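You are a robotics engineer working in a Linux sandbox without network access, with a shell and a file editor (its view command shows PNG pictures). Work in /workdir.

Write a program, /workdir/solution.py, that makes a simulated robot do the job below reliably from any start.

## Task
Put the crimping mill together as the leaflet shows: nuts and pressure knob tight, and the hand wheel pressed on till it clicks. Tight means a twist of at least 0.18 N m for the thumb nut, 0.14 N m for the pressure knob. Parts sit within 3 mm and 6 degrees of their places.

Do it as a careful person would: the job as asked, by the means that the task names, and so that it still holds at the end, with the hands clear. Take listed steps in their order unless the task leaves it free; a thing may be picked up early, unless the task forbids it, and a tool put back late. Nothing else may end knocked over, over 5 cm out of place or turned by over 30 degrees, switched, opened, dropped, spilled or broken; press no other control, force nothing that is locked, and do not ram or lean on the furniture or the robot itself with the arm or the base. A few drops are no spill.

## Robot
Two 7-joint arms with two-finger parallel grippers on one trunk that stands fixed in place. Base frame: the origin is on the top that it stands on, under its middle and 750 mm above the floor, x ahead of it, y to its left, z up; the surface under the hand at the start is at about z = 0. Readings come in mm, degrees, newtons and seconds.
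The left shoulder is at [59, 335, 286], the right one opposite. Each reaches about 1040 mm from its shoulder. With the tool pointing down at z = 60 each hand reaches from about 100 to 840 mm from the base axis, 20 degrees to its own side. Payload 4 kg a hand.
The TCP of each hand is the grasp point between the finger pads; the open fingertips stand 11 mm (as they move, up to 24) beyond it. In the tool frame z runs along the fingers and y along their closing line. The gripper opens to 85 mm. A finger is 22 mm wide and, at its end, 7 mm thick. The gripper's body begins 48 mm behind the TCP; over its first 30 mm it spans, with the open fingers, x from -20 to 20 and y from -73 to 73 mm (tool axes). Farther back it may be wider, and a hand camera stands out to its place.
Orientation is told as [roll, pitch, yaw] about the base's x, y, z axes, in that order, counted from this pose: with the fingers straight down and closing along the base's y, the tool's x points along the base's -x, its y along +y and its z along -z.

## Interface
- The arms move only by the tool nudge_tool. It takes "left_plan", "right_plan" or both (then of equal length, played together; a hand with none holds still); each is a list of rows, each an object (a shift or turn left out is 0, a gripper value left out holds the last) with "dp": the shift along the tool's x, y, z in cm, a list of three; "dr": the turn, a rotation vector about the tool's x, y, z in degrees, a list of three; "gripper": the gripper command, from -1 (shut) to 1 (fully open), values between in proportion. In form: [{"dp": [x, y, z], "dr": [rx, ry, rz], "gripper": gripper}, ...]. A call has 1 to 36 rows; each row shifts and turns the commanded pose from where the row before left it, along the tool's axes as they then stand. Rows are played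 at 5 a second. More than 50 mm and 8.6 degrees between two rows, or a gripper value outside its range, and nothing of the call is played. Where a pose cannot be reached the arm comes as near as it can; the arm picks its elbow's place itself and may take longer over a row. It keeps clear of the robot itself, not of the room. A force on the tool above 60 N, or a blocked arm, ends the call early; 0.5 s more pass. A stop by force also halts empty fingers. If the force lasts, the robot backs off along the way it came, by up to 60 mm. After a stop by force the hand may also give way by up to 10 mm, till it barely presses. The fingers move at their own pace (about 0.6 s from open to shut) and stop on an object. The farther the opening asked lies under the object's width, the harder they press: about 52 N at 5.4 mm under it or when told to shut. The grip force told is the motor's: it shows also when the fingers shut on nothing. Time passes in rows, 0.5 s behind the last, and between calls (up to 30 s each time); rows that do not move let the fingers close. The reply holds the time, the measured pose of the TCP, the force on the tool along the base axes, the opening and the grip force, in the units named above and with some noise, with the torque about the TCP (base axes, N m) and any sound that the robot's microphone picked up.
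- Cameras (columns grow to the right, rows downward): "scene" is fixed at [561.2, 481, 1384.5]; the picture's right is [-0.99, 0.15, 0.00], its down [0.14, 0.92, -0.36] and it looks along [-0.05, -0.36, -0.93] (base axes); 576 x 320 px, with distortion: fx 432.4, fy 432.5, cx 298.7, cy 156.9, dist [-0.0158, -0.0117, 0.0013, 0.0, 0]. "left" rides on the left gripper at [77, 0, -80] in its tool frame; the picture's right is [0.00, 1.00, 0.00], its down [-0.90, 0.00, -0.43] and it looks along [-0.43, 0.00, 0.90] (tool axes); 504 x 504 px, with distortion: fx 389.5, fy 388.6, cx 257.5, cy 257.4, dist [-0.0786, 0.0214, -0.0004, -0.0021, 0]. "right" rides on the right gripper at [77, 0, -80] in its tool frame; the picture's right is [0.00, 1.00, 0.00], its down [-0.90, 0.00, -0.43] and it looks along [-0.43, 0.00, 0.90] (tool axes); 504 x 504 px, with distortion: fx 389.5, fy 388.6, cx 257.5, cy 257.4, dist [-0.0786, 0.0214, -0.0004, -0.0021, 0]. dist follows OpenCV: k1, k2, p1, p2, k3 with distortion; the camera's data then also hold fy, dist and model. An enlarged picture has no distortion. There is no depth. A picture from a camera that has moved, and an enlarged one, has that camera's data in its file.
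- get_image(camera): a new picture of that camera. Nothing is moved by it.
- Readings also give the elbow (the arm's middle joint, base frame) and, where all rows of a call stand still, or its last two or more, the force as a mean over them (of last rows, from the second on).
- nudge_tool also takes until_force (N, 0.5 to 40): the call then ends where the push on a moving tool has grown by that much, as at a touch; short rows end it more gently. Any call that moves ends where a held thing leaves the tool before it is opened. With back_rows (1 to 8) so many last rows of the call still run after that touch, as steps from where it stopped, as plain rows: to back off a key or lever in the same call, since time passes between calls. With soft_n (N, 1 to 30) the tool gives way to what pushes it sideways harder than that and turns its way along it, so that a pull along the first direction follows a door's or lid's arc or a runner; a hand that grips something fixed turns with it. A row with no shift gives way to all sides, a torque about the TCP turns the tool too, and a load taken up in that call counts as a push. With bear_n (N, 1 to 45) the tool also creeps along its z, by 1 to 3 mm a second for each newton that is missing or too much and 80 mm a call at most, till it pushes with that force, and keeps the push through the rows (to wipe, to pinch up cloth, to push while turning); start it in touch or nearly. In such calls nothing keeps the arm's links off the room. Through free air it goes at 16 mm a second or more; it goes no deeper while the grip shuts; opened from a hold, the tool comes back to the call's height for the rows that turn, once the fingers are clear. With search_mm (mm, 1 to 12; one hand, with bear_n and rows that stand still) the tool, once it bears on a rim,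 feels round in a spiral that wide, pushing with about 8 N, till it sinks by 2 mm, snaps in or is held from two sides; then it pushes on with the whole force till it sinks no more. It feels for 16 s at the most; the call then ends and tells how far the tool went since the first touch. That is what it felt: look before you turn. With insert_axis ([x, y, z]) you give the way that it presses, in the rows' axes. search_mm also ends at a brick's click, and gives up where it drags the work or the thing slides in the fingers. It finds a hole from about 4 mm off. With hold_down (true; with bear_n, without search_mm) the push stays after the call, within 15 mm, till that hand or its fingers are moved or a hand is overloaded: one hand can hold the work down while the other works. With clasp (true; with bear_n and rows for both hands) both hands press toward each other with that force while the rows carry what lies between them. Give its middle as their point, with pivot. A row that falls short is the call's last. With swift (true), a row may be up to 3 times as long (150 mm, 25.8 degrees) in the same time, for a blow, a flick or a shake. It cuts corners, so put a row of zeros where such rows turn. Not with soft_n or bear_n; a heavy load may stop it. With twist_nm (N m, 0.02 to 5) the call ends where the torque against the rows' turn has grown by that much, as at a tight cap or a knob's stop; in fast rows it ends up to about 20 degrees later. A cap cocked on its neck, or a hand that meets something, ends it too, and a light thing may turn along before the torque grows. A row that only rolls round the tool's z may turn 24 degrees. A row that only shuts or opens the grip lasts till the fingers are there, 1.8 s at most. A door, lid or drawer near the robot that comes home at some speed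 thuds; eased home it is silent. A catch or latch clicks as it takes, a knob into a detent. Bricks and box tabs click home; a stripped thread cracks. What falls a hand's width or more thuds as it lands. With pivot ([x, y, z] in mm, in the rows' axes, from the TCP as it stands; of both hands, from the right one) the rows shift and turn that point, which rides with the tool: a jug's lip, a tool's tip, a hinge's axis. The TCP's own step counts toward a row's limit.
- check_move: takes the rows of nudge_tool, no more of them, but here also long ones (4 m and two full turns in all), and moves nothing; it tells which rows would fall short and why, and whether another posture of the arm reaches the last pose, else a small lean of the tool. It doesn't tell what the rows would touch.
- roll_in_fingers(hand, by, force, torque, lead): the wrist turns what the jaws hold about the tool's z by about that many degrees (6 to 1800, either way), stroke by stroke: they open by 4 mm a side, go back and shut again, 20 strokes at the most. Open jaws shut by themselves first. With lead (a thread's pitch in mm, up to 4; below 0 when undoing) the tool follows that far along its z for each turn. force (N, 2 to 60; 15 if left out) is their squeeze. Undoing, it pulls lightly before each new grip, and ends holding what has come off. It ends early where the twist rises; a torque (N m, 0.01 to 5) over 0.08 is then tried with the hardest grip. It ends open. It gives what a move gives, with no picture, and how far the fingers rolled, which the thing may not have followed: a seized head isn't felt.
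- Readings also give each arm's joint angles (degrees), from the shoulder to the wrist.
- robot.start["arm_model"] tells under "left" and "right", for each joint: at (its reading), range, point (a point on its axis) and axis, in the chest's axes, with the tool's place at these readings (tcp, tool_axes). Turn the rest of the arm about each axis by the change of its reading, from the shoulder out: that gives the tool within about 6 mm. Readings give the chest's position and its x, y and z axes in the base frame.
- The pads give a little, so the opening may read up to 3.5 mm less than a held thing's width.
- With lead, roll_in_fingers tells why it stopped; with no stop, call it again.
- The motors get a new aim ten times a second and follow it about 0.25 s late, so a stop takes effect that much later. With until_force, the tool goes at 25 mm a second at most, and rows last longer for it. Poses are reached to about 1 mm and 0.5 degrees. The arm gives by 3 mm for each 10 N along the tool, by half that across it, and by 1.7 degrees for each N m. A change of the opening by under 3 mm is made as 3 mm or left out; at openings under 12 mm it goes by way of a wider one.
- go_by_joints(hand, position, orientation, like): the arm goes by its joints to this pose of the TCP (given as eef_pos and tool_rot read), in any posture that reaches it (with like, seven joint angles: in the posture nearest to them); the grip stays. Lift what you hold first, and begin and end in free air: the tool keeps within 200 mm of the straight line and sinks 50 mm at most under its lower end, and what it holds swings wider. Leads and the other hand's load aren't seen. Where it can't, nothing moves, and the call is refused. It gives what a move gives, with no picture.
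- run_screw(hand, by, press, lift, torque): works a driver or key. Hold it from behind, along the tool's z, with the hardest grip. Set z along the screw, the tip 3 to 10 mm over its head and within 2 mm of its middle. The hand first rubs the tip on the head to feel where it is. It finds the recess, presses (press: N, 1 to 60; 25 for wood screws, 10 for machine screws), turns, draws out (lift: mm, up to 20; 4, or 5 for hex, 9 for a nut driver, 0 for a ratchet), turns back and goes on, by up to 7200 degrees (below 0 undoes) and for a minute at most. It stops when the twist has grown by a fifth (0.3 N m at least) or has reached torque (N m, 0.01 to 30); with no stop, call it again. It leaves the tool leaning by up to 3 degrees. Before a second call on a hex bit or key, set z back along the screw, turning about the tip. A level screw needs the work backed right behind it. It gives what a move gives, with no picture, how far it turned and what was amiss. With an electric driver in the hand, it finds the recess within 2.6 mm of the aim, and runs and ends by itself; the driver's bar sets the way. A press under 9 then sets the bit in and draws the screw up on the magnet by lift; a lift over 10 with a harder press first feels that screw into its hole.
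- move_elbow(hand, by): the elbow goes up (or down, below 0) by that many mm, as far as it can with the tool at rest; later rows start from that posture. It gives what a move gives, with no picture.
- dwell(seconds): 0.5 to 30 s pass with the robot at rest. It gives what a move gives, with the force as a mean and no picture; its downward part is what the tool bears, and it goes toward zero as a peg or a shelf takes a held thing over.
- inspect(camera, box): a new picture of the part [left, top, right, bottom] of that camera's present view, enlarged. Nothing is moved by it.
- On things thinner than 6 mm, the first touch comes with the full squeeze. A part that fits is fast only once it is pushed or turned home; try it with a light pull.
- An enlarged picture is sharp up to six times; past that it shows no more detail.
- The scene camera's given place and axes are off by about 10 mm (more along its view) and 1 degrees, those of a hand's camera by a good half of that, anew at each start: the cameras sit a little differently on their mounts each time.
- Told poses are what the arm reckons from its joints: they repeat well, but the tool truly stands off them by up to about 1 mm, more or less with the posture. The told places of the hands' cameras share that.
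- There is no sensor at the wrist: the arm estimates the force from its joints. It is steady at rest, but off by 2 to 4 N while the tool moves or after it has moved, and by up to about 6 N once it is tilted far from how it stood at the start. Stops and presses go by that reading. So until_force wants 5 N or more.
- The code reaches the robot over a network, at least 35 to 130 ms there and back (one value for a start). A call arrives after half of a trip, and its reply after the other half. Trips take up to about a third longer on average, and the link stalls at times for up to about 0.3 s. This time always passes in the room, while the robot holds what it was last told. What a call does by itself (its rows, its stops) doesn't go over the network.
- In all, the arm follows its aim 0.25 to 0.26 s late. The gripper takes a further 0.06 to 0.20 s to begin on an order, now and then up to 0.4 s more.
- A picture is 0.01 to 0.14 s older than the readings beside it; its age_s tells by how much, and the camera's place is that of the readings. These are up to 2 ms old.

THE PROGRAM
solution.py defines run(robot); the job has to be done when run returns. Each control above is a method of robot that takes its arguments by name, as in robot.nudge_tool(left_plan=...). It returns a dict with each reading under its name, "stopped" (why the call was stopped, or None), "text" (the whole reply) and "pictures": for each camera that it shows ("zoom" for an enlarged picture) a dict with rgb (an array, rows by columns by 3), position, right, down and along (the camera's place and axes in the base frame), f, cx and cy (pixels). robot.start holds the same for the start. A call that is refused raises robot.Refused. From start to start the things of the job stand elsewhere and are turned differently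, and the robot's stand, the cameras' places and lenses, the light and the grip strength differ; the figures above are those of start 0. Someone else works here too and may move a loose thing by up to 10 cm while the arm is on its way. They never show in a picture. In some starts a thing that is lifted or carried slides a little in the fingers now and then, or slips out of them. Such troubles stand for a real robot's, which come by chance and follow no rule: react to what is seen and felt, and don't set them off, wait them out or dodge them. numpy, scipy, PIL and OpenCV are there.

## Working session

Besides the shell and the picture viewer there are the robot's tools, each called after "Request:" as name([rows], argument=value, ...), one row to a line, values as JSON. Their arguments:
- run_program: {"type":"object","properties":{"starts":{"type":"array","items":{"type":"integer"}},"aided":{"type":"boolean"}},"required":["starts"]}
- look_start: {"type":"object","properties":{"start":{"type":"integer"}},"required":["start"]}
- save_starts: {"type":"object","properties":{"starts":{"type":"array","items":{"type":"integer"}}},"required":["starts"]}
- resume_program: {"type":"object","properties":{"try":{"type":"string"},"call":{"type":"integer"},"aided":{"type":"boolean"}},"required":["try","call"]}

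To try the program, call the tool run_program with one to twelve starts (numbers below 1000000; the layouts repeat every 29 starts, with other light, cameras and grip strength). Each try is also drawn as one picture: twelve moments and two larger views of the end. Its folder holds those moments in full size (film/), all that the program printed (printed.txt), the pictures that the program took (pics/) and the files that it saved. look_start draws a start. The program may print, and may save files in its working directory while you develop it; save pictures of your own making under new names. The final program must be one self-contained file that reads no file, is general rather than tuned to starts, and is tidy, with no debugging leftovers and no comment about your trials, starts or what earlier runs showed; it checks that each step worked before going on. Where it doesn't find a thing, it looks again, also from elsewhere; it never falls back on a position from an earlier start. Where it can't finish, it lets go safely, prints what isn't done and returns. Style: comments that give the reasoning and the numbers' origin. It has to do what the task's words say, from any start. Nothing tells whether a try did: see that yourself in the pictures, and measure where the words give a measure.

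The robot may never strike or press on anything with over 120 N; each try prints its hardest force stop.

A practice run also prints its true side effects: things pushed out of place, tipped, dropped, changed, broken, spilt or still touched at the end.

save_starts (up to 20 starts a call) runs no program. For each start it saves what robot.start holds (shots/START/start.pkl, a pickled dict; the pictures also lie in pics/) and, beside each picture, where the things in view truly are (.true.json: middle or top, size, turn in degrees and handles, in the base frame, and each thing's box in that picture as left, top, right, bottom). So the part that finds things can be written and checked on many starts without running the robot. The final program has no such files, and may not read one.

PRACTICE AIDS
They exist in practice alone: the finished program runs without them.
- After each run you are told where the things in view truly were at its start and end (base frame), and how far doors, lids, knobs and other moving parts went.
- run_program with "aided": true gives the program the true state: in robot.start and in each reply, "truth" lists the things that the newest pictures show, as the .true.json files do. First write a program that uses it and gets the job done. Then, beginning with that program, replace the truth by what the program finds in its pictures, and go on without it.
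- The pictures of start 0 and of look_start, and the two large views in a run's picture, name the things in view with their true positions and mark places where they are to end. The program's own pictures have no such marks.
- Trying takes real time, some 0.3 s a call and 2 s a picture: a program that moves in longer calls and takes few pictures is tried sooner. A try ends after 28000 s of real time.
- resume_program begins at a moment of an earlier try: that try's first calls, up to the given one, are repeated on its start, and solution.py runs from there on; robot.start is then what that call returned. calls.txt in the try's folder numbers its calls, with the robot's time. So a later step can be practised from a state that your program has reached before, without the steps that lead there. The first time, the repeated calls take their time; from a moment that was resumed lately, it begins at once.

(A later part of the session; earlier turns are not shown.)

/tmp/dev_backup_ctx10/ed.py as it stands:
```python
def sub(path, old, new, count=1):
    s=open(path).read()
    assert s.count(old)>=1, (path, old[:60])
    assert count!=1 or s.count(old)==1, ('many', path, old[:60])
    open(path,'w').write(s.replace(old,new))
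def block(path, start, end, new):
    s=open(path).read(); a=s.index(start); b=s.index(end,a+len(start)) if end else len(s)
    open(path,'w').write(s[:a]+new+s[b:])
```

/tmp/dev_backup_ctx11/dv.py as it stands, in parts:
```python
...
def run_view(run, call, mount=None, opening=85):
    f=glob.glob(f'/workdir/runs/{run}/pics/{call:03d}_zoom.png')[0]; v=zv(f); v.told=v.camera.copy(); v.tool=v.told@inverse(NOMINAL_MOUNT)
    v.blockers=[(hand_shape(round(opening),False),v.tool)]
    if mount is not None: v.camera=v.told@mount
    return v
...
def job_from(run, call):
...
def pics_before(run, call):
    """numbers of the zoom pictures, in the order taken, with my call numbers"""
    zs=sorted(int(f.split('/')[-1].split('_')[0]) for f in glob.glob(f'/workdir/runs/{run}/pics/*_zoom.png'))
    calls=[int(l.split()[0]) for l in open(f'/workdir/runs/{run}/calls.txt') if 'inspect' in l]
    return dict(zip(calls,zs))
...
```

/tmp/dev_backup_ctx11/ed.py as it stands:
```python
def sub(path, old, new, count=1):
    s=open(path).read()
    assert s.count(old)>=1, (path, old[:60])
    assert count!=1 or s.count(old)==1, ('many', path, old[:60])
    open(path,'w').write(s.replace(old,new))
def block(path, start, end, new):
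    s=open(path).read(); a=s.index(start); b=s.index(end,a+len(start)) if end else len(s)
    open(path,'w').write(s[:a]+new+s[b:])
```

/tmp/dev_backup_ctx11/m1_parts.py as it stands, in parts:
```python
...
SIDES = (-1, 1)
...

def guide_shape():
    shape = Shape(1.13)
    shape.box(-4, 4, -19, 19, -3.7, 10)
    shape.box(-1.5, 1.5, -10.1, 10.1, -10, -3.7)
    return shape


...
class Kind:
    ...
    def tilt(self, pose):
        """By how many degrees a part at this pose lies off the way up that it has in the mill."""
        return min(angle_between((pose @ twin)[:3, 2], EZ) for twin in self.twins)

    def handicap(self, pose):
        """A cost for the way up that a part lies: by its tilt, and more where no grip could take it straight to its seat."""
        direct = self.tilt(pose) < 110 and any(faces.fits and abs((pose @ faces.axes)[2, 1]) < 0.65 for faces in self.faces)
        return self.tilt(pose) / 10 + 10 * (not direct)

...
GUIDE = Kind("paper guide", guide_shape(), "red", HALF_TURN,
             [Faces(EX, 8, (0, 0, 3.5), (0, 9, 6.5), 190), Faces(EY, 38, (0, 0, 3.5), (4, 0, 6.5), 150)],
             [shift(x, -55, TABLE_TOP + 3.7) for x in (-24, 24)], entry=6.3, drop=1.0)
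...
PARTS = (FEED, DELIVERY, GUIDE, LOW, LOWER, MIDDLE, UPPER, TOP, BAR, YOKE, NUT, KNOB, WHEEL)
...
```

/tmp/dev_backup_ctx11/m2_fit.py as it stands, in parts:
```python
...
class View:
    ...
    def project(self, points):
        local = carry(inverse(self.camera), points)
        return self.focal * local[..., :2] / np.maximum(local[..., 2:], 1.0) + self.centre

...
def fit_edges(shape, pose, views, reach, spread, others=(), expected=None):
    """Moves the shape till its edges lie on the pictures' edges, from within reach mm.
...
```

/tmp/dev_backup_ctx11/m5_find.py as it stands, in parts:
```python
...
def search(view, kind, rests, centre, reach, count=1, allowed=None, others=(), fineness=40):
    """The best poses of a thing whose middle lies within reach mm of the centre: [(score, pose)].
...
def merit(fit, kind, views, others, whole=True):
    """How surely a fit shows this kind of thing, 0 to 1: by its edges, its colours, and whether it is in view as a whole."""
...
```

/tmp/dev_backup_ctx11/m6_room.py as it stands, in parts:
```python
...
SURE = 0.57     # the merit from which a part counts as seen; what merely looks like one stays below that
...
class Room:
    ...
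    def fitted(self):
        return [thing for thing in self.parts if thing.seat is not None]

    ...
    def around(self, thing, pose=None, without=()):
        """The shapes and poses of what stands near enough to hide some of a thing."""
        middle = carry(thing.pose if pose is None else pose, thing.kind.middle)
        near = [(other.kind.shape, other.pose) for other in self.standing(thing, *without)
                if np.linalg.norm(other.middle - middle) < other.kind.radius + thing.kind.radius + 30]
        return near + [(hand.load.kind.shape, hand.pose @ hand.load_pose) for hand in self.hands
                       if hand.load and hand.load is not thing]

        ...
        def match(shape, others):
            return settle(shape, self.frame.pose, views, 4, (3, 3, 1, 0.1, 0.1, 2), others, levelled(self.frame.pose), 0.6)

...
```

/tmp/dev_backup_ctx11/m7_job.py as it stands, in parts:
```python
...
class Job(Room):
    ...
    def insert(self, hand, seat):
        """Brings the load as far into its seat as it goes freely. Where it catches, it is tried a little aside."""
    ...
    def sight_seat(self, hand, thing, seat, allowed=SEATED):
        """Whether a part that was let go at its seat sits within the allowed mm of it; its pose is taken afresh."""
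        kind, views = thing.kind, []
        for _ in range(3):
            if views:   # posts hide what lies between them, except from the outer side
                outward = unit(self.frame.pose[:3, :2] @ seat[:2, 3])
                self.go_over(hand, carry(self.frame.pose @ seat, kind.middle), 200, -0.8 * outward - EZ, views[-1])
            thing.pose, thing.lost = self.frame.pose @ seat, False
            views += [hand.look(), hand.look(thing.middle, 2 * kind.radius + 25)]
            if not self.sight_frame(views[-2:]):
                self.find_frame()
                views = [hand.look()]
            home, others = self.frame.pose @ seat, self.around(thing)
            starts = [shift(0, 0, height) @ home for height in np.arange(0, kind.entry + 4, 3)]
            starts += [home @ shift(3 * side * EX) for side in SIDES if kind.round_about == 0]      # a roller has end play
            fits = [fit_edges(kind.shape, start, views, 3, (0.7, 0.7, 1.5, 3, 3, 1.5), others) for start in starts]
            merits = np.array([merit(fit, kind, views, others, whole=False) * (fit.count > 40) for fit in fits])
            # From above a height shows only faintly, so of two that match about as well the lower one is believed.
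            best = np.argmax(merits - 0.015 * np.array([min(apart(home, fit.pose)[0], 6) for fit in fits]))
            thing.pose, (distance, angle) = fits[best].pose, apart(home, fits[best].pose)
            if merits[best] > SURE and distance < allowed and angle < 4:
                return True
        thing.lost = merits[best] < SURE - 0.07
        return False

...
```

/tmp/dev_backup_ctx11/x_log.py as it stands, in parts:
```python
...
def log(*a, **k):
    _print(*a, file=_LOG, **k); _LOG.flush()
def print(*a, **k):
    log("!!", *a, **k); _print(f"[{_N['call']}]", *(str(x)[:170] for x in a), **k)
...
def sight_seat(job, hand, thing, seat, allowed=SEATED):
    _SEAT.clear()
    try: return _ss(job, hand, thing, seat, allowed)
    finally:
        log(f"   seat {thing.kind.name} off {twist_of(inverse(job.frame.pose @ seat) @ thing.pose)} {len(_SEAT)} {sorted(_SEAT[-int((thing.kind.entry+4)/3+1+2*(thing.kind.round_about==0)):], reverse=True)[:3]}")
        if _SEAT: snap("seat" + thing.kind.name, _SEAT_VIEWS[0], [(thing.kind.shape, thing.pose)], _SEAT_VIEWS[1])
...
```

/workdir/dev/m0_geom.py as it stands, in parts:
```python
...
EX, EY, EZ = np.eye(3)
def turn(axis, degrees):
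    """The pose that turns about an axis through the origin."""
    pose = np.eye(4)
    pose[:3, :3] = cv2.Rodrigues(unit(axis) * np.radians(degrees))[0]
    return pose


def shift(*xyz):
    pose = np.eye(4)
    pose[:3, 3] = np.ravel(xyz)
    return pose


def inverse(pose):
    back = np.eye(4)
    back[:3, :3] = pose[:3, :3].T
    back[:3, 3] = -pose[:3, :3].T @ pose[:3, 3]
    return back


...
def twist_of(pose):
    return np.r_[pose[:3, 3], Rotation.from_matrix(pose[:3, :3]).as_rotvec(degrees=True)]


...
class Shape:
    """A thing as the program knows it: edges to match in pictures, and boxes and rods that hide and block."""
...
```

```bash
cd /workdir/dev && export OMP_NUM_THREADS=1 && cat > _e.py <<'E'
from ed import *
sub('m1_parts.py','''def guide_shape():
    shape = Shape(1.13)
''','''def guide_shape():
    shape = Shape(1.13, fillet=0.8)
''')
E
python3 _e.py && cat m5_find.py | sed -n 60,231p && cat > /tmp/v.py <<'E'
import sys; sys.path.insert(0,'/workdir/dev')
from dv import *
import re,dv
for d in sorted(glob.glob('/workdir/runs/029_*')+glob.glob('/workdir/runs/030_*')):
    run=d.split('/')[-1]; pb=None; ls=open(d+'/log.txt').read().split('\n')
    for i,l in enumerate(ls):
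        m=re.match(r'      #(\d+) .*? (nudge_|move_e) (.)',l)
        if m: side=m[3]
        if l.startswith('   seat paper guide') and ls[i+1].startswith('=='):
            call=int(re.search(r'call (\d+)',ls[i+1])[1]); pb=pb or pics_before(run,0)
            job=job_from(run,call); hand=job.hands[side=='r']
            vs=[run_view(run,pb[c],hand.mount) for c in (call-1,call)]
            th=min([t for t in job.fitted() if t.kind is GUIDE],key=lambda t:np.linalg.norm(vs[1].project(t.middle)-252))
            home,others,kind=th.pose,job.around(th),GUIDE
            starts=[shift(0,0,h)@home for h in np.arange(0,kind.entry+4,3)]
            starts+=[shift(0,0,3)@home@turn(ax,s*np.degrees(3/kind.radius)) for ax in (EX,EY) for s in SIDES]
            fits=[fit_edges(kind.shape,s,vs,3,(.7,.7,1.5,3,3,1.5),others) for s in starts]
            ms=np.array([merit(f,kind,vs,others,whole=False) for f in fits]); b=ms.argmax()
            print(run[4:],call,ms,twist_of(inverse(home)@fits[b].pose).round(1))
E
python3 /tmp/v.py
```

```text
    def scores(self, kind, pose, reach):
        """How well a thing matches at each shift of up to reach cells from the pose."""
        eye = carry(inverse(pose), self.eye)
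        points, tangents, _ = kind.shape.sketch(eye)
        cells = self.cells(carry(pose, points))
        along = self.cells(carry(pose, points + tangents)) - cells
        directions = np.rint(np.arctan2(along[:, 0], -along[:, 1]) * DIRECTIONS / np.pi).astype(int) % DIRECTIONS
        windows = np.lib.stride_tricks.sliding_window_view(self.layers, (2 * reach + 1,) * 2, axis=(1, 2))

        def mean(layers, cells):
            x, y = np.clip(np.rint(cells).astype(int) - reach, 0, windows.shape[1] - 1).T
            return windows[layers, x, y].sum(0, np.uint16) / (255 * len(cells))

        tints = [mean(self.layer_of[colour], self.cells(carry(pose, patch))) for colour, patch in kind.patches(eye)]
        return mean(directions, cells) * np.prod(0.2 + 0.8 * np.array(tints), axis=0) ** (1 / len(tints))


def search(view, kind, rests, centre, reach, count=1, allowed=None, others=(), fineness=40):
    """The best poses of a thing whose middle lies within reach mm of the centre: [(score, pose)].

    rests are the ways that it may lie, as poses over the origin; each is tried at all headings.
    """
    if not rests:
        return []
    cell = max(1.0, kind.radius / fineness)
    height = np.mean([carry(rest, kind.middle)[2] for rest in rests])
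    uncovered = view.uncovered(others, min(carry(rest, kind.shape.skin)[:, 2].min() for rest in rests))
    colours = {kind.colour, *["black"] * any(kind.black)}
    chart = Chart(view, centre, reach + 1.8 * kind.radius + 10, height, cell, colours, uncovered)
    # A template holds only as far as the parallax of the thing's height stays within a cell or two.
    span = min(reach, 2 * cell * (chart.eye[2] - height) / max(height, 15))
    steps = np.linspace(-1, 1, 2 * int(np.ceil(reach / span)) + 1)[1::2] * reach
    span = int(np.ceil(reach / len(steps) / cell))
    found = []
    for x, y in itertools.product(centre[0] + steps, centre[1] + steps):
        if not chart.tinted_near((x, y), span + kind.radius / cell):
            continue
        for rest in rests:
            period = kind.period(rest)
            for yaw in np.linspace(0, period, max(1, int(np.radians(period) * kind.radius / (2.5 * cell))), endpoint=False):
                pose = shift(x, y, 0) @ turn(EZ, yaw) @ rest
                if allowed and not allowed(pose):
                    continue
                scores = chart.scores(kind, pose, span)
                best = np.unravel_index(scores.argmax(), scores.shape)
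                found.append((scores[best], shift(*(np.array(best) - span) * cell, 0) @ pose))
    kept = []
    for score, pose in sorted(found, key=lambda entry: -entry[0]):
        if all(kind.unlike(pose, other) for _, other in kept):
            kept.append((score, pose))
            if len(kept) == count:
                break
    return kept


def recognise(views, kind, rests, centre, reach, spread, allowed=None, others=()):
    """The best Fit of a large thing near the centre, from the two likeliest poses in the first view."""
    return max((settle(kind.shape, pose, views, max(3, kind.radius / 20), spread, others)
                for _, pose in search(views[0], kind, rests, centre, reach, 2, allowed, others)),
               key=lambda fit: fit.support, default=Fit(shift(*centre[:2], 0)))


def merit(fit, kind, views, others, whole=True):
    """How surely a fit shows this kind of thing, 0 to 1: by its edges, its colours, and whether it is in view as a whole."""
    tints, in_view = {}, []
    for view in views:
        for colour, patch in kind.patches(carry(inverse(fit.pose), view.camera[:3, 3])):
            points = carry(fit.pose, patch)
            seen = view.shows(points, others)
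            in_view += list(seen)
            if seen.any():
                x, y = view.project(points[seen]).astype(int).T
                tints.setdefault(colour, []).extend(likeness(view, view.rgb[y, x][None], colour)[0])
    tint = min((np.mean(shares) for shares in tints.values()), default=0)
    return fit.support * min(1.0, 0.4 + tint) * min(1.0, 0.4 + np.mean(in_view) + (not whole))


def read_part(views, kind, place, floor, others, known=()):
    """How a part lies that shows within 8 mm of the place, on a floor of this height: (merit, pose).

    known are further poses that it may have.
    """
    resting = [shift(0, 0, floor) @ rest for rest in kind.rests] + kind.stored
    # A small part may lie tipped on a tray's rim, by up to 30 degrees.
    tipped = [kind.laid(turn(turn(EZ, way)[:3, 0], 24) @ rest, max(floor, 4)) for rest in kind.rests
              for way in range(0, 360, 45) if kind.radius < 25]
    starts = []
    for view in views:
        likely = search(view, kind, resting, place, 8, 3, None, others)
        likely += search(view, kind, resting[:1], place, 8, 1, None, others)
        starts += [(start, (4, 4, 0.7, 0.7, 0.7, 6), 1.0) for _, start in likely]
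        likely = likely[:2] + search(view, kind, tipped, place, 8, 3, None, others)
        starts += [(start, (4, 4, 4, 6, 6, 6), 0.95) for _, start in likely]
    starts += [(start, (4, 4, 4, 6, 6, 6), 0.95) for start in known]

    def reading(start, spread, odds, matcher=fit_edges):
        prior = information_about(inverse(start) @ shift(carry(start, kind.middle)), spread)
        fit = matcher(kind.shape, start, views, max(3, kind.radius / 20), prior, others)
        # An underside has fewer edges to miss, so it needs better support to be believed.
        return merit(fit, kind, views, others) * odds * (1 if kind.tilt(fit.pose) < 37 else 0.92), fit.pose

    if not starts:
        return 0.0, None
    best = max(starts, key=lambda entry: reading(*entry)[0])
    return max(reading(*best), reading(*best, settle), key=lambda entry: entry[0])


def likely_places(views, kind, rests, centre, reach, others):
    """Up to three places within reach mm of the centre where the views seem to show such a part."""
    found = []
    for view in views:
        starts = []
        for _, pose in search(view, kind, rests, centre, reach, 40, None, others):
            if len(starts) < 6 and all(np.linalg.norm(pose[:3, 3] - other[:3, 3]) > 15 for other in starts):
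                starts.append(pose)
        fits = [fit_edges(kind.shape, start, views, max(3, kind.radius / 20), (4, 4, 4, 6, 6, 6), others) for start in starts]
        found += [(merit(fit, kind, views, others), carry(fit.pose, kind.middle)) for fit in fits]
    places = []
    for _, middle in sorted(found, key=lambda entry: -entry[0]):
        if len(places) < 3 and all(np.linalg.norm(middle - place) > 10 for place in places):
            places.append(middle)
    return places


def read_tumbled(views, kind, centre, reach, others):
    """How a part lies that has fallen within reach mm of the centre, and may lean on anything there: (merit, pose)."""
    ways, rough, fits = [shift(0, 0, BASE_TOP) @ way for way in kind.attitudes], max(4, kind.radius / 9), []

    def loose(start):
        return information_about(inverse(start) @ shift(carry(start, kind.middle)), (8, 8, 8, 10, 10, 10))

    for view in views:
        for _, pose in search(view, kind, ways, centre, reach, 40, None, others, fineness=20):
            # One view leaves open how far off it is, so it is tried at several heights along the sight.
            sight = view.camera[:3, 3] - carry(pose, kind.middle)
            for start in (shift(sight * height / sight[2]) @ pose for height in (-14, -4, 6, 19, 33)):
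                fit = fit_edges(kind.shape, start, views, rough, loose(start), others)
                fits.append((merit(fit, kind, views, others), fit.pose))
    best = [settle(kind.shape, pose, views, rough, loose(pose), others) for _, pose in sorted(fits, key=lambda fit: -fit[0])[:4]]
    return max(((merit(fit, kind, views, others), fit.pose) for fit in best), key=lambda entry: entry[0], default=(0.0, None))


def marks_in(views):
    """The places in the room of the marks that both views show."""
    found = [cv2.SIFT_create(contrastThreshold=0.02).detectAndCompute(cv2.cvtColor(view.rgb, cv2.COLOR_RGB2GRAY), None)
             for view in views]
    pairs = cv2.BFMatcher(crossCheck=True).match(found[0][1], found[1][1]) if all(len(marks) for marks, _ in found) else []
    if not pairs:
        return np.zeros((0, 3))
    a = unit(views[0].ray([found[0][0][pair.queryIdx].pt for pair in pairs]))
    b = unit(views[1].ray([found[1][0][pair.trainIdx].pt for pair in pairs]))
    base, square = views[1].camera[:3, 3] - views[0].camera[:3, 3], np.cross(a, b)
    points = views[0].camera[:3, 3] + a * (dot(np.cross(base, b), square) / (dot(square, square) + 1e-9))[:, None]
    return points[np.abs(unit(square) @ base) < 3]


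def leaflet_in(views):
    """The leaflet's pose from the printed marks that lie in a plane of its lean, or None if they are too few."""
    points = marks_in(views)
    points = points[(points[:, 2] > 8) & (points[:, 2] < TALLEST)]
    most, best = 25, None
    for yaw in range(360):
        local = carry(turn(EZ, -yaw), points)
        foot = local[:, 1] - local[:, 2] / np.tan(np.radians(LEAFLET_LEAN))
        agree = np.abs(foot - foot[:, None]) < 4
        if agree.sum(1).max(initial=0) > most:
            on = agree[agree.sum(1).argmax()]
            most, best = on.sum(), turn(EZ, yaw) @ shift(np.percentile(local[on, 0], (1, 99)).mean(), foot[on].mean(), 0)
    return best


start58 173 [0.92 0.95 0.58 0.36 0.75 0.63 0.93 0.86] [-0.  -0.9  0.5 -2.5  0.1  0.6]
start58 336 [0.96 0.92 0.85 0.43 0.84 0.91 0.96 0.89] [-0.3 -0.1  1.1 -0.3 -0.8  0.2]
start60 162 [0.96 0.96 0.63 0.51 0.78 0.75 0.93 0.94] [-0.2  0.2 -0.1 -0.1  0.1 -0.3]
start60 219 [0.97 0.96 0.63 0.45 0.76 0.78 0.94 0.93] [-0.1 -0.2 -0.4 -0.3 -0.2 -0.2]
start64 149 [0.84 0.83 0.59 0.38 0.7  0.68 0.72 0.84] [-0.5 -0.5  0.9 -1.6  1.6  0.3]
start64 176 [0.9  0.9  0.64 0.5  0.74 0.74 0.89 0.78] [-0.3 -0.4  0.9 -0.7  0.1  0.1]
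start73 183 [0.93 0.92 0.62 0.35 0.71 0.69 0.9  0.84] [ 0.5  0.4 -0.1  0.2 -0.4 -0.3]
start73 208 [0.94 0.95 0.62 0.48 0.75 0.75 0.93 0.96] [ 0.3 -0.1  0.7  0.3  1.2  0.1]
start74 163 [0.85 0.93 0.73 0.49 0.94 0.79 0.88 0.81] [ 0.4 -0.8  1.5 -3.1 -0.   0.4]
start74 186 [0.9  0.98 0.89 0.64 0.86 0.96 0.98 0.96] [ 0.3  0.   1.5  1.4 -1.4 -0.2]
start77 184 [0.86 0.75 0.62 0.4  0.79 0.72 0.79 0.83] [ 0.   1.  -0.8  0.2  0.2  0.2]
start77 211 [0.87 0.85 0.44 0.31 0.68 0.6  0.73 0.82] [-0.2 -0.9 -0.6 -1.1  0.   0.1]
start109 342 [0.97 0.39 0.4  0.2  0.35 0.25 0.97 0.46] [ 0.1  0.4 -0.   0.1 -2.7  0.3]
start109 457 [0.97 0.89 0.56 0.46 0.76 0.65 0.89 0.81] [ 0.6 -0.1  0.2 -1.6  0.4  0. ]
start111 306 [0.88 0.76 0.46 0.47 0.58 0.53 0.7  0.71] [-0.   0.5 -0.4  0.9 -0.3  0.2]
start111 377 [0.83 0.78 0.47 0.54 0.58 0.64 0.74 0.79] [-0.2  0.2 -0.2  0.3  0.6 -0.7]
start113 306 [0.7  0.72 0.72 0.68 0.71 0.81 0.6  0.73] [ 0.1 -0.   3.  10.3  0.1  0.5]
start113 414 [0.72 0.68 0.67 0.65 0.61 0.88 0.55 0.64] [ 0.5  0.2  3.2 11.5 -0.9  0.6]
start88 232 [0.94 0.93 0.66 0.54 0.8  0.73 0.89 0.93] [-0.1 -0.1  0.1 -0.7  0.6  0. ]
start88 274 [0.79 0.88 0.28 0.29 0.84 0.81 0.79 0.82] [-0.  -0.4  0.6 -0.3 -1.2 -0. ]
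start90 186 [0.88 0.8  0.51 0.43 0.65 0.83 0.79 0.92] [ 0.1 -0.5  1.1 -0.9  1.  -0.1]
start90 214 [0.89 0.9  0.46 0.5  0.7  0.86 0.85 0.9 ] [-0.2 -0.4  1.3 -1.   0.1  0.1]
start92 188 [0.95 0.93 0.53 0.47 0.77 0.71 0.62 0.87] [-0.1 -0.4 -0.3  0.2  0.5  0.3]
start92 251 [0.89 0.87 0.6  0.5  0.75 0.65 0.88 0.81] [-0.4 -0.5 -0.2 -0.1 -0.2  0.2]
start93 267 [0.87 0.89 0.52 0.42 0.73 0.71 0.76 0.89] [-0.4 -0.7  0.7 -0.5  0.2 -0. ]
start94 237 [0.93 0.89 0.57 0.53 0.76 0.75 0.66 0.82] [ 0.1 -0.1 -0.7  1.   0.9  0.1]
start94 263 [0.93 0.94 0.59 0.56 0.81 0.71 0.83 0.85] [-0.3 -0.6  0.7  0.6 -0.2  0.1]
start97 197 [0.93 0.91 0.49 0.55 0.72 0.67 0.93 0.88] [ 0.1 -0.2 -0.5  0.9 -1.  -0.1]
start97 223 [0.87 0.85 0.61 0.54 0.63 0.7  0.83 0.88] [-0.3  0.3  1.3  0.8  0.6  0.4]
```

```bash
cd /workdir/dev && export OMP_NUM_THREADS=1 && grep -n "fillet" m*.py && cat > _e.py <<'E'
from ed import *
sub('m7_job.py','''        kind, views = thing.kind, []
        for _ in range(3):
            if views:''','''        kind, views = thing.kind, []
        for convincing in (0.8, 0.7, SURE):     # a fair match from one side alone may be that of a wrong pose
            if views:''')
sub('m7_job.py','''            starts += [home @ shift(3 * side * EX) for side in SIDES if kind.round_about == 0]      # a roller has end play
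''','''            starts += [home @ shift(3 * side * EX) for side in SIDES if kind.round_about == 0]      # a roller has end play
            starts += [shift(0, 0, 3) @ home @ turn(axis, side * np.degrees(3 / kind.radius))       # caught at one end
                       for axis in (EX, EY) for side in SIDES if not kind.thread]
''')
sub('m7_job.py','''            if merits[best] > SURE and distance < allowed and angle < 4:''','''            if merits[best] > convincing and distance < allowed and angle < 4:''')
sub('x_log.py','''int((thing.kind.entry+4)/3+1+2*(thing.kind.round_about==0))''','''int((thing.kind.entry+4)/3+1+2*(thing.kind.round_about==0)+4*(not thing.kind.thread))''')
E
python3 _e.py
cd ../runs/030_start92 && grep -v '^      #' log.txt | grep -vE '^   (frame True)' | grep -vE "read .* merit 0\.[0-4]" | awk '/== thumb nut/{on=1} on' | cut -c1-170 | head -90; ls | grep -i nut | tr '\n' ' '
```

```text
m0_geom.py:117:    def __init__(self, spacing=2.0, rough=0.2, backdrop=False, fillet=0.0):
m0_geom.py:120:        A backdrop is a thing in whose outline others are to be sought. fillet is the radius of its boxes' edges.
m0_geom.py:122:        self.spacing, self.rough, self.backdrop, self.fillet = spacing, rough, backdrop, fillet
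m0_geom.py:199:        if self.fillet:
m0_geom.py:203:            points = points - self.fillet * outward * (2 ** 0.5 - 1 / np.where(facing > 0.5 ** 0.5, facing, 1))
m1_parts.py:47:    shape = Shape(1.13, fillet=0.8)
== thumb nut at call 510 t 920.1 real 2442 cpu 483
   read thumb nut merit 0.84 at [597.3 352.1  10.9] tilt 0 moved [-0.33  0.31 -0.74 -0.33  0.4  -0.01]
   plan thumb nut  left cost 0.0 drop 0.0 tilt 0 lean 0 hold 1.00 w 25.6
!! TEST DROP thumb nut [556. 197.  82.]
!! Trying again: the thumb nut has left the fingers.
== thumb nut at call 526 t 947.7 real 2472 cpu 488
   read thumb nut merit 0.82 at [583.6 208.3  11.7] tilt 180
   sought thumb nut
   read thumb nut merit 0.80 at [570.9 456.9   6.6] tilt 0 moved [-0.81 -0.73  1.36 -1.97  3.84 -0.13]
   plan thumb nut  left cost 1.5 drop 0.0 tilt 0 lean 0 hold 1.00 w 25.6
   load firm 1.00 n 195 slid 0.99  moved [0.14 0.11 0.6  0.   0.26 0.  ]
   load firm 1.00 n 195 slid 0.98  moved [ 0.08  0.06  0.07 -0.   -0.11  0.  ]
   inserted [-0.02  0.16  6.65 -0.15 -0.15 -0.12]
   turned True [  -0.43    0.      0.75    0.26    0.02 -159.02]
   seat thumb nut off [-0.06  0.12  0.02 -0.14  0.1   0.  ] 6 [(0.92, 268, 98.4), (0.91, 268, 97.4), (0.32, 268, 106.4)]
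== thumb nut at call 569 t 1188.2 real 3003 cpu 507
   read thumb nut merit 0.84 at [583.8 209.6  12. ] tilt 180 moved [-0.19  1.22 -0.33 -0.17 -0.32 -0.  ]
   plan thumb nut PARK 180[429.96  79.94  14.3 ] left cost 27.9 drop 0.0 tilt 0 lean 0 hold 0.84 w 25.6
   load firm 0.79 n 250 slid 0.79  moved [-0.53  0.19  0.07  0.06  1.41 -0.  ]
   read thumb nut merit 0.83 at [430.2  80.5   7.4] tilt 179 moved [-0.58  0.76  0.35  0.42  0.18 60.52]
   read thumb nut merit 0.83 at [430.4  79.2   7.6] tilt 179 moved [-0.26 -1.23 -0.19  0.01  0.79 -3.04]
   plan thumb nut PARK 180[429.96  79.94  14.3 ] right cost 40.1 drop 0.0 tilt 1 lean 0 hold 0.84 w 25.6
   load firm 0.76 n 233 slid 0.79  moved [-0.12 -0.03  0.33 -0.18  0.39  0.  ]
   read thumb nut merit 0.86 at [429.8  80.9   6.6] tilt 180 moved [-0.67  0.54  1.39  0.17  0.48 60.21]
   read thumb nut merit 0.85 at [430.2  79.8   7.5] tilt 180 moved [-0.46 -1.06 -0.32 -0.14  0.02  0.18]
   plan thumb nut PARK 180[429.96  79.94  14.3 ] right cost 52.1 drop 0.0 tilt 0 lean 0 hold 0.84 w 25.6
   load firm 0.75 n 242 slid 0.77  moved [-0.33 -0.07  0.17 -0.22  0.76 -0.  ]
   read thumb nut merit 0.86 at [429.3  80.4   6.9] tilt 180 moved [ 0.51  0.72  1.78  0.22  0.75 60.14]
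   read thumb nut merit 0.79 at [429.6  79.4   7.6] tilt 180 moved [-0.27 -1.01 -0.34 -0.4   0.03  0.07]
   plan thumb nut PARK 180[429.96  79.94  14.3 ] right cost 64.1 drop 0.0 tilt 0 lean 0 hold 0.84 w 25.6
   load firm 0.75 n 242 slid 0.76  moved [-0.06 -0.13  0.04 -0.28 -0.29  0.  ]
   read thumb nut merit 0.87 at [430.6  80.5   6.8] tilt 180 moved [-0.18  0.51  0.64  0.03  0.51 60.49]
   read thumb nut merit 0.85 at [430.5  79.6   7.1] tilt 180 moved [ 0.08 -0.91  0.1  -0.33 -0.07 -0.08]
   plan thumb nut PARK 180[429.96  79.94  14.3 ] right cost 76.1 drop 0.0 tilt 0 lean 0 hold 0.84 w 25.6
   load firm 0.76 n 233 slid 0.78  moved [-0.05  0.13 -0.21  0.   -0.52  0.  ]
   read thumb nut merit 0.83 at [430.4  80.8   1.9] tilt 1 moved [  -0.64   -0.06   19.84   89.92 -155.39   -1.98]
   plan thumb nut  left cost 0.3 drop 0.0 tilt 1 lean 0 hold 0.96 w 25.6
   load firm 0.88 n 219 slid 0.88  moved [ 0.11  0.06  0.04 -0.16 -0.45 -0.  ]
   load firm 0.89 n 218 slid 0.89  moved [-0.02  0.02 -0.02 -0.    0.03 -0.  ]
   inserted [ 0.24 -0.24  0.14 -0.23  0.01  0.15]
   turned False [ -1.42  -0.57   4.95   0.35  -0.04 -20.15]
   seat thumb nut off [ 0.49 -0.1  -4.03 -0.15 -0.17  0.  ] 18 [(0.87, 719, 92.7), (0.44, 803, 99.8), (0.42, 804, 102.6)]
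   turned False [   1.06    0.17   -0.2     0.05   -0.16 -160.67]
   seat thumb nut off [ 0.29  0.23 -0.63  0.48 -0.15  0.  ] 18 [(0.43, 816, 101.2), (0.42, 808, 102.7), (0.39, 804, 97.1)]
!! Trying again: the thumb nut isn't seen on its thread.
== thumb nut at call 772 t 2245.6 real 4769 cpu 740
   seat thumb nut off [0.36 0.05 2.19 0.14 1.54 0.  ] 6 [(0.96, 168, 99.6), (0.95, 168, 102.1), (0.94, 188, 97.2)]
   turned False [   1.39   -0.48   -0.21    0.03   -0.05 -160.68]
   seat thumb nut off [-0.25 -0.46  3.89 -1.36  1.92  0.01] 18 [(0.44, 808, 101.6), (0.41, 810, 102.7), (0.39, 804, 97.0)]
!! Trying again: the thumb nut isn't seen on its thread.
== thumb nut at call 819 t 2585.8 real 5374 cpu 745
   seat thumb nut off [-0.12 -0.86 -0.22 -0.09 -1.29  0.  ] 6 [(0.96, 168, 104.4), (0.95, 198, 99.5), (0.95, 198, 97.1)]
   turned False [  -1.6     0.1    -0.9     0.47    0.51 -160.97]
   seat thumb nut off [-0.17  0.37 -4.   -0.03 -0.39 -0.  ] 18 [(0.84, 716, 93.1), (0.43, 800, 102.6), (0.39, 798, 99.1)]
   turned False [  -0.36   -0.4    -0.4    -0.02    0.18 -161.02]
   seat thumb nut off [ 0.59  0.09 -4.21 -0.27 -0.2   0.  ] 18 [(0.82, 723, 93.3), (0.41, 802, 102.8), (0.38, 798, 98.4)]
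   turned False [  -0.25    0.1    -0.2     0.12   -0.06 -160.99]
   seat thumb nut off [ 0.37  0.21 -4.16  0.14 -0.4   0.  ] 18 [(0.89, 706, 93.4), (0.48, 800, 103.1), (0.46, 796, 99.8)]
   turned False [   0.61   -0.57   -0.7     0.35   -0.26 -161.31]
   seat thumb nut off [ 0.26 -0.55 -1.86  0.32  0.44 -0.  ] 12 [(0.59, 536, 95.5), (0.45, 534, 102.9), (0.4, 534, 100.8)]
   turned False [   0.01    0.65   -0.6     0.02    0.1  -160.88]
   seat thumb nut off [ 0.08 -0.04 -1.91  1.05 -0.01  0.  ] 18 [(0.48, 808, 95.8), (0.39, 812, 102.9), (0.35, 806, 100.7)]
!! Trying again: the thumb nut isn't seen on its thread.
== thumb nut at call 1011 t 4216.7 real 8618 cpu 765
   seat thumb nut off [ 0.35  0.05 -0.29 -0.98 -1.09  0.  ] 6 [(0.99, 184, 96.9), (0.98, 168, 99.3), (0.97, 168, 101.7)]
   turned False [  -0.62    0.86   -0.3    -0.04    0.01 -160.29]
   seat thumb nut off [-0.23  0.41 -0.85  0.43 -0.64  0.  ] 18 [(0.44, 804, 103.1), (0.39, 806, 101.3), (0.37, 806, 96.8)]
!! Trying again: the thumb nut isn't seen on its thread.
== thumb nut at call 1060 t 4561.5 real 9337 cpu 770
   seat thumb nut off [-0.06  0.09 -0.3  -0.8  -1.12  0.  ] 6 [(0.96, 178, 96.8), (0.94, 168, 101.5), (0.93, 168, 99.1)]
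   turned False [  -0.14   -0.01   -0.1    -0.05    0.13 -160.12]
   seat thumb nut off [ 0.21 -0.34 -3.82  0.63  0.    0.  ] 18 [(0.81, 730, 93.3), (0.45, 800, 100.7), (0.42, 800, 103.2)]
   turned False [   1.63    0.58   -0.3    -0.55    0.11 -161.26]
   seat thumb nut off [-0.04  0.05  2.17 -0.17 -0.66 -0.  ] 18 [(0.45, 800, 99.6), (0.43, 796, 97.7), (0.38, 802, 103.4)]
!! Trying again: the thumb nut isn't seen on its thread.
== thumb nut at call 1147 t 5233.5 real 10669 cpu 779
   seat thumb nut off [ 0.14 -0.55 -0.3   0.66 -1.61  0.  ] 6 [(0.96, 200, 96.9), (0.96, 194, 99.3), (0.95, 186, 101.7)]
   turned False [   0.2    -0.93   -1.      0.1    -0.36 -161.75]
   seat thumb nut off [ 0.33  0.08 -0.68  0.33 -0.67  0.  ] 18 [(0.42, 806, 102.7), (0.4, 804, 97.1), (0.38, 806, 101.7)]
!! Trying again: the thumb nut isn't seen on its thread.
== thumb nut at call 1198 t 5587.8 real 11341 cpu 784
   seat thumb nut off [ 0.79 -0.44 -0.27 -0.24 -1.23 -0.  ] 6 [(0.96, 198, 96.8), (0.95, 198, 99.2), (0.94, 190, 101.7)]
   turned False [  -0.32   -0.08   -0.3     0.43    0.05 -161.38]
   seat thumb nut off [ 0.13  0.04 -0.68 -0.63 -0.2  -0.  ] 18 [(0.42, 804, 102.6), (0.4, 812, 101.6), (0.38, 808, 96.9)]
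!! Stopped: the thumb nut isn't seen on its thread
!! missing ['thumb nut', 'pressure knob', 'hand wheel'] 5919.1 11958
s0514_examthumbnut.jpg s0540_examthumbnut.jpg s0569_seatthumbnut.jpg s0573_examthumbnut.jpg s0590_examthumbnut.jpg s0596_examthumbnut.jpg s0616_examthumbnut.jpg s0624_examthumbnut.jpg s0642_examthumbnut.jpg s0650_examthumbnut.jpg s0669_examthumbnut.jpg s0675_examthumbnut.jpg s0693_examthumbnut.jpg s0732_seatthumbnut.jpg s0768_seatthumbnut.jpg s0775_seatthumbnut.jpg s0811_seatthumbnut.jpg s0822_seatthumbnut.jpg s0860_seatthumbnut.jpg s0896_seatthumbnut.jpg s0932_seatthumbnut.jpg s0967_seatthumbnut.jpg s1003_seatthumbnut.jpg s1014_seatthumbnut.jpg s1050_seatthumbnut.jpg s1063_seatthumbnut.jpg s1103_seatthumbnut.jpg s1139_seatthumbnut.jpg s1152_seatthumbnut.jpg s1188_seatthumbnut.jpg s1201_seatthumbnut.jpg s1237_seatthumbnut.jpg 
```

```bash
cd /workdir/dev && export OMP_NUM_THREADS=1 && cat m4_plan.py && cat t4.py
```

```text
# ---------------------------------------------------------------- planning grips
class Relief:
    """The height of all that stands on the table, in cells of 1 mm."""

    CORNER, SIZE = np.array([-200, -950]), np.array([1400, 1900])

    def __init__(self, things, ground=0.0):
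        heights = np.full(self.SIZE, ground, np.float32)
        for thing in things:
            (x, y), patch = relief_patch(thing.kind.shape, tuple(thing.pose.round(4).ravel()))
            part = heights[x:x + patch.shape[0], y:y + patch.shape[1]]
            np.maximum(part, patch, out=part)
        self.grown = {0: heights}

    @classmethod
    def cells(cls, points):
        return np.clip(np.rint(points[..., :2]).astype(int) - cls.CORNER, 0, cls.SIZE - 1)

    def heights(self, points, room=0):
        """The greatest height within room mm (an even number) of each point."""
        if room not in self.grown:
            # Crosses and squares in turn grow it by an octagon, which is near enough to a circle and much quicker.
            crossed = cv2.dilate(self.grown[0], cv2.getStructuringElement(cv2.MORPH_CROSS, (3, 3)), iterations=room // 2)
            self.grown[room] = cv2.dilate(crossed, np.ones((room + 1, room + 1)))
        return self.grown[room][tuple(self.cells(points).T)]

    def lift(self, points, room=0):
        """How far the points have to rise to be clear of everything within room mm; below 0 where they are."""
        return float((self.heights(points, room) - points[:, 2]).max())


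@functools.lru_cache(64)
def relief_patch(shape, pose):
    """The heights of a shape at a pose (16 numbers), found by rays from far above, and the first cell of them."""
    pose, far = np.reshape(pose, (4, 4)), 1e6
    cells = Relief.cells(carry(pose, shape.skin))
    low, high = np.maximum(cells.min(0) - 2, 0), np.minimum(cells.max(0) + 3, Relief.SIZE)
    x, y = np.mgrid[low[0]:high[0], low[1]:high[1]]
    feet, back = np.c_[np.c_[x.ravel(), y.ravel()] + Relief.CORNER, np.zeros(x.size)], inverse(pose)
    entry = shape.entry(carry(back, (*pose[:2, 3], far)), carry(back, feet), 0.0)
    return low, (far * (1 - entry)).reshape(x.shape).astype(np.float32)


APPROACH_SLACK, RELEASE_SLACK = 9, 4    # by how much the fingers stand wider than the part, before and after the grip
TIP_GAP = 0.8                           # between the finger tips and what lies under them
STEEPEST = 56                           # degrees of tilt; beyond, the gripper's body comes down on the table
LEAST_HOLD = 0.2


@functools.cache
def finger_sweep(width, slack):
    """Points all over the hand, both shut on this width and opened by the slack."""
    return np.vstack([hand_shape(round(width + slack)).skin, hand_shape(round(width), False).skin])


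def rising(tool):
    """The way up between the pads, along which the fingers come to a part and leave it."""
    return unit(EZ - tool[2, 1] * tool[:3, 1])


def raised(tool, height):
    return shift(rising(tool) * height / rising(tool)[2]) @ tool


def drawn_back(tool, relief, points, spare=0.0, room=0):
    """The tool's pose, raised till the points are clear of all within room mm, but for spare mm; None if they never are."""
    for _ in range(3):
        lift = relief.lift(carry(tool, points), room) + TIP_GAP - spare
        if lift < 0.05:
            return tool
        tool = raised(tool, lift)
    return None


def way_out(kind, pose, tool, opening):
    """From where the opened hand can rise past the very part that it grips at this pose.

    That is where it stands, or else 30 mm back along its fingers; None if neither will do.
    """
    def fouls(tool, way):
        points, way = carry(inverse(pose) @ tool, hand_shape(round(opening), False).skin), way @ pose[:3, :3]
        near = np.linalg.norm(np.cross(points - kind.middle, way), axis=1) < kind.radius + 1
        return (kind.shape.entry(1e5 * way, points[near], 0.5) < 1).any()

    if not fouls(tool, rising(tool)):
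        return tool
    back = tool @ shift(0, 0, -30)
    return None if fouls(tool, -tool[:3, 2]) or fouls(back, rising(back)) else back


def has_room(kind, pose, tool, width, slack, relief, spare=0.0):
    """Whether the hand can come to this grip and leave it, opened by the slack."""
    out = way_out(kind, pose, tool, width + slack)
    return out is not None and all(relief.lift(carry(place, finger_sweep(width, slack))) <= spare for place in (tool, out))


def cramped(tool, relief, points):
    """A cost for what stands within 2 and 4 mm beside the hand, since places are known to about that."""
    return sum(np.clip(0.3 * relief.lift(carry(tool, points), room), 0, 1.5) for room in (2, 4))


def grips_on(kind, pose, relief):
    """All grips on a part that lies at this pose: (faces, the tool's pose in the part's axes, cost)."""
    grips = []
    for faces in kind.faces:
        if abs((pose @ faces.axes)[2, 1]) > 0.65:
            continue
        points = finger_sweep(faces.width, APPROACH_SLACK)
        for angle, flip in itertools.product(range(0, 360, 5), (0, 180)):
            central = faces.axes @ turn(EY, angle) @ turn(EZ, flip)
            tilt = tilt_of(pose @ central)
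            if tilt > STEEPEST:
                continue
            reach = carry(inverse(central), faces.patch)[:, 2].max() + faces.bite
            deepest = pose @ central @ shift(0, 0, reach - finger_tip(faces.width))
            # A finger is wider than a small part, so beside a rim it may have room only higher up or off the middle.
            for aside, room in ((0, 0), (0, 4), (-5, 0), (5, 0))[:4 if kind.round_about is None else 2]:
                tool = drawn_back(shift(aside * np.cross(rising(deepest), deepest[:3, 1])) @ deepest, relief, points, room=room)
                if tool is None or faces.hold(inverse(pose) @ tool) < LEAST_HOLD:
                    continue
                squeeze = cramped(tool, relief, points)
                if has_room(kind, pose, tool, faces.width, APPROACH_SLACK, relief):
                    grips.append((faces, inverse(pose) @ tool, 0.03 * tilt + 0.1 * abs(aside) + squeeze))
                if not (aside or room or squeeze):
                    break
    return grips


class Plan:
    """How a part is moved: by which hand and grip, to which pose, and how far short of that it is let go.

    seat is that pose in the frame's axes, or None if the part is only set down to be taken afresh.
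    """

    def __init__(self, hand, faces, grip, target, seat, drop, cost):
        self.hand, self.faces, self.grip, self.target = hand, faces, grip, target
        self.seat, self.drop, self.cost = seat, drop, cost


def plans_for(kind, pose, grips, targets, hands, relief):
    """Yields ways to bring a part from its pose to one of the targets (pose, seat), roughly the cheapest first.

    hands holds what each hand costs in itself.
    """
    if not grips or not targets:
        return
    seated = targets[0][1] is not None
    held = np.array([grip for _, grip, _ in grips])
    placed = np.array([target for target, _ in targets])[None] @ held[:, None]
    lean = tilt_of(placed)
    fits = np.array([faces.fits or not seated for faces, _, _ in grips])[:, None]
    pairs = np.argwhere(fits & (lean < STEEPEST))
    placed, lean, by_grip = placed[tuple(pairs.T)], lean[tuple(pairs.T)], pairs[:, 0]
    used, by_used = np.unique(by_grip, return_inverse=True)
    common = np.array([grips[g][2] + 4 * (1 - grips[g][0].hold(held[g])) for g in used])[by_used] + 0.05 * lean
    taken, above = pose @ held[used], shift(0, 0, 20 + kind.entry * seated)
    threaded = seated and kind.thread is not None
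    costs = np.array([common + extra + 2 * (threaded and ~hand.can_screw(placed))
                      + (0.002 * apart_in_turn(hand.pose, taken)
                         + np.maximum(hand.strain(taken), hand.strain(shift(0, 0, 50) @ taken)))[by_used]
                      + np.maximum(hand.strain(placed), hand.strain(above @ placed)) for hand, extra in hands.items()])
    for h, pair in zip(*np.unravel_index(np.argsort(costs, axis=None), costs.shape)):
        if not np.isfinite(costs[h, pair]):
            return
        (faces, grip, _), (target, seat) = grips[pairs[pair, 0]], targets[pairs[pair, 1]]
        points, allowed = finger_sweep(faces.width, RELEASE_SLACK), kind.drop * seated
        tool = drawn_back(target @ grip, relief, points, allowed)
        if tool is None:
            continue
        shallower = inverse(target) @ tool
        hold = faces.hold(shallower)
        if not (hold >= LEAST_HOLD and has_room(kind, target, tool, faces.width, RELEASE_SLACK, relief, allowed)
                and has_room(kind, pose, pose @ shallower, faces.width, APPROACH_SLACK, relief)):
            continue
        drop = float(np.clip(relief.lift(carry(tool, points)) + TIP_GAP, 0, allowed))
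        more = 4 * (faces.hold(grip) - hold) + 0.03 * drop + (0 if seated else cramped(tool, relief, points))
        yield costs[h, pair], Plan(list(hands)[h], faces, shallower, target, seat, drop, costs[h, pair] + more)


def cheapest(plans):
    """The best of plans that come with a rising lower bound of their cost; None if there is none."""
    best = None
    for bound, plan in plans:
        if best and bound >= best.cost:
            break
        if not best or plan.cost < best.cost:
            best = plan
    return best


# offline: recover a part that lies in any rest at a random free place
from t3 import *
def story(job,t,k):
    line=[]
    for step in range(5):
        t0=time.time(); p=job.plan(t)
        if not p: line.append(f'NONE tilt {k.tilt(t.pose):.0f}'); break
        line.append(f"{'SEAT' if p.seat is not None else 'park%.0f'%k.tilt(p.target)} {p.hand.side[0]}{p.cost:.1f} w{p.faces.width} [{tilt_of(t.pose@p.grip):.0f}>{tilt_of(p.target@p.grip):.0f} h{p.faces.hold(p.grip):.1f}] {time.time()-t0:.0f}s")
        place(p.hand,shift(0,0,40)@p.target@p.grip); place(job.other(p.hand),job.other(p.hand).rest)
        if p.seat is not None: break
        t.pose=p.target; t.set_down+=1
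    return '; '.join(line)
if __name__=='__main__':
  rng=np.random.default_rng(int(sys.argv[1])); k=KINDS[sys.argv[2]]
  for n in map(int,sys.argv[3:]):
    job=make(n)
    if job.loose(WHEEL): job.choose_front()
    if not job.loose(k): continue
    t=job.loose(k)[0]; home=t.pose
    print('== layout',n,'spots',[np.round(s[0][:2,3]) for s in job.spot_targets(k,job.relief(t))[0][::max(1,len(job.spot_targets(k,job.relief(t))[0])//3)]],flush=True)
    for rest in (k.rests[1:] or k.rests):
        for h in job.hands: place(h,h.rest)
        for _ in range(200):
            s=rng.random(); xy=home[:2,3]*s+job.frame.pose[:2,3]*(1-s)+rng.normal(0,30,2)
            P=shift(*xy,job.floor_at((*xy,0)))@turn(EZ,rng.uniform(0,360))@rest
            if job.relief(t).lift(carry(P,k.shape.skin))<1: break
        t.pose=P; t.set_down=False
        print(f'  {k.tilt(P):.0f} at {t.middle.round()}:',story(job,t,k),flush=True)
```

```bash
cd /workdir/dev && export OMP_NUM_THREADS=1 && cat t3.py && python3 - <<'E'
from dv import *
for k in PARTS: print(k.name,[(round(k.tilt(r)),round(k.handicap(r))) for r in k.rests])
E
(timeout 500 python3 t4.py 1 "thumb nut" 92 97 > /tmp/o1 &  timeout 500 python3 t4.py 1 "pressure bar" 111 97 > /tmp/o2; wait; cat /tmp/o1 /tmp/o2)
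```

```text
# offline: plan the whole job on the detections
from dv import *
import pickle
K={k.name:k for k in PARTS}
class R: pass
def make(n):
    if n>=58: return job_from(glob.glob(f"../runs/0[2-9]?_start{n}")[0].split("/")[-1],None)
    S=pickle.load(open(f'../runs/026_start{n}/survey.pkl','rb')); r=R(); r.start=pickle.load(open(f'../shots/{n}/start.pkl','rb'))
    job=Job(r); job.frame=Thing(FRAME,S['frame'])
    tr,pa,le=pickle.load(open(f'/tmp/det{n}.pkl','rb'))
    job.parts=[Thing(KINDS[k],P) for k,P in pa]; job.trays=[Thing(KINDS[k],P) for k,P in tr]; job.leaflet=Thing(LEAFLET,le)
    for h in job.hands: h.leaflet=le
    return job
if __name__=='__main__':
  for n in map(int,sys.argv[1:]):
    print('== layout',n); job=make(n); t0=time.time()
    for h in job.hands: place(h,h.rest)
    if job.loose(WHEEL): job.choose_front()
    le,job.leaflet=job.leaflet,None; h=job.hand_for(job.frame.middle); P,c=job.viewpoints(h,job.frame.middle,(400,)); job.leaflet=le; print('   high viewpoints',int(((P@NOMINAL_MOUNT)[:,2,2]<-0.65).sum()))
    print('   frame',job.frame.pose[:2,3],'heading %.0f'%heading(job.frame.pose[:3,0]),[round(job.holding_pose(h,job.frame.pose)[0],1) for h in job.hands],'%.0fs'%(time.time()-t0))
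    line=[]
    for k in PARTS:
        for seat in k.seats:
            for step in range(4):
                L=job.loose(k)
                if not L:
                    t=Thing(k,None); t.seat=job.free_seats(k)[0]; job.parts.append(t); job.move_frame(job.frame.pose); line.append(k.name[:5]+' ?'); break
                t,p=min(((t,job.plan(t)) for t in L),key=lambda e:e[1].cost if e[1] else 99)
                if not p:
                    line.append(f'{k.name[:5]} NONE tilt {k.tilt(t.pose):.0f} at {t.middle.round()}'); t.seat=job.free_seats(k)[0]; job.move_frame(job.frame.pose); break
                line.append(f"{k.name[:5]}{'' if p.seat is not None else ' PARK'} {p.hand.side[0]}{p.cost:.1f}"+(f"[{k.tilt(t.pose):.0f}: {tilt_of(t.pose@p.grip):.0f}>{tilt_of(p.target@p.grip):.0f} h{p.faces.hold(p.grip):.1f}]" if p.cost>3 else ''))
                place(p.hand,shift(0,0,40)@p.target@p.grip); place(job.other(p.hand),job.other(p.hand).rest)
                if p.seat is None: t.pose=p.target; t.set_down+=1
                else: t.seat=p.seat; job.move_frame(job.frame.pose); break
    print('  ','; '.join(line),'%.0fs'%(time.time()-t0),flush=True)
feed table [(0, 0), (74, 7), (74, 7), (77, 18), (77, 18), (180, 28)]
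delivery table [(0, 0), (74, 7), (77, 18), (180, 28)]
paper guide [(0, 0), (90, 9), (90, 9), (180, 28)]
low bearing [(0, 0), (90, 9), (90, 19), (180, 28)]
lower roller [(8, 1)]
middle bearing [(0, 0), (90, 9), (90, 19)]
upper roller [(8, 1)]
top bearing [(0, 0), (90, 9), (90, 19), (180, 28)]
pressure bar [(0, 0), (90, 19)]
yoke [(0, 0), (90, 19), (180, 28)]
thumb nut [(0, 0), (44, 4), (90, 9), (180, 28)]
pressure knob [(0, 0), (59, 6), (90, 9), (180, 28)]
hand wheel [(7, 1), (64, 6), (90, 9), (39, 4), (24, 2)]
== layout 92 spots [array([450., -85.]), array([430.,  80.]), array([380., -10.])]
  44 at [574. 127.  10.]: SEAT l4.7 w25.6 [19>25 h1.0] 1s
  90 at [556. 137.  13.]: SEAT r8.1 w25.6 [38>55 h0.8] 5s
  180 at [549.  38.  21.]: park180 l27.9 w25.6 [0>0 h0.8] 12s; park90 l14.9 w25.6 [55>35 h0.6] 15s; SEAT l6.0 w25.6 [45>45 h1.0] 0s
== layout 97 spots [array([610., 100.]), array([400., -75.]), array([ 575., -100.])]
  44 at [286. 344.  10.]: SEAT l5.8 w25.6 [19>55 h1.0] 1s
  90 at [479. 139.  13.]: SEAT l9.2 w25.6 [42>50 h0.5] 5s
  180 at [364. 206.   7.]: park180 l33.6 w25.6 [15>15 h0.3] 11s; park90 l15.1 w25.6 [55>35 h0.6] 14s; SEAT l7.2 w25.6 [38>55 h0.9] 0s
== layout 111 spots []
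  90 at [504.  97.  28.]: NONE tilt 90
== layout 97 spots [array([ 605., -100.]), array([ 605., -100.]), array([ 605., -100.])]
  90 at [491.  29.  28.]: NONE tilt 90
```

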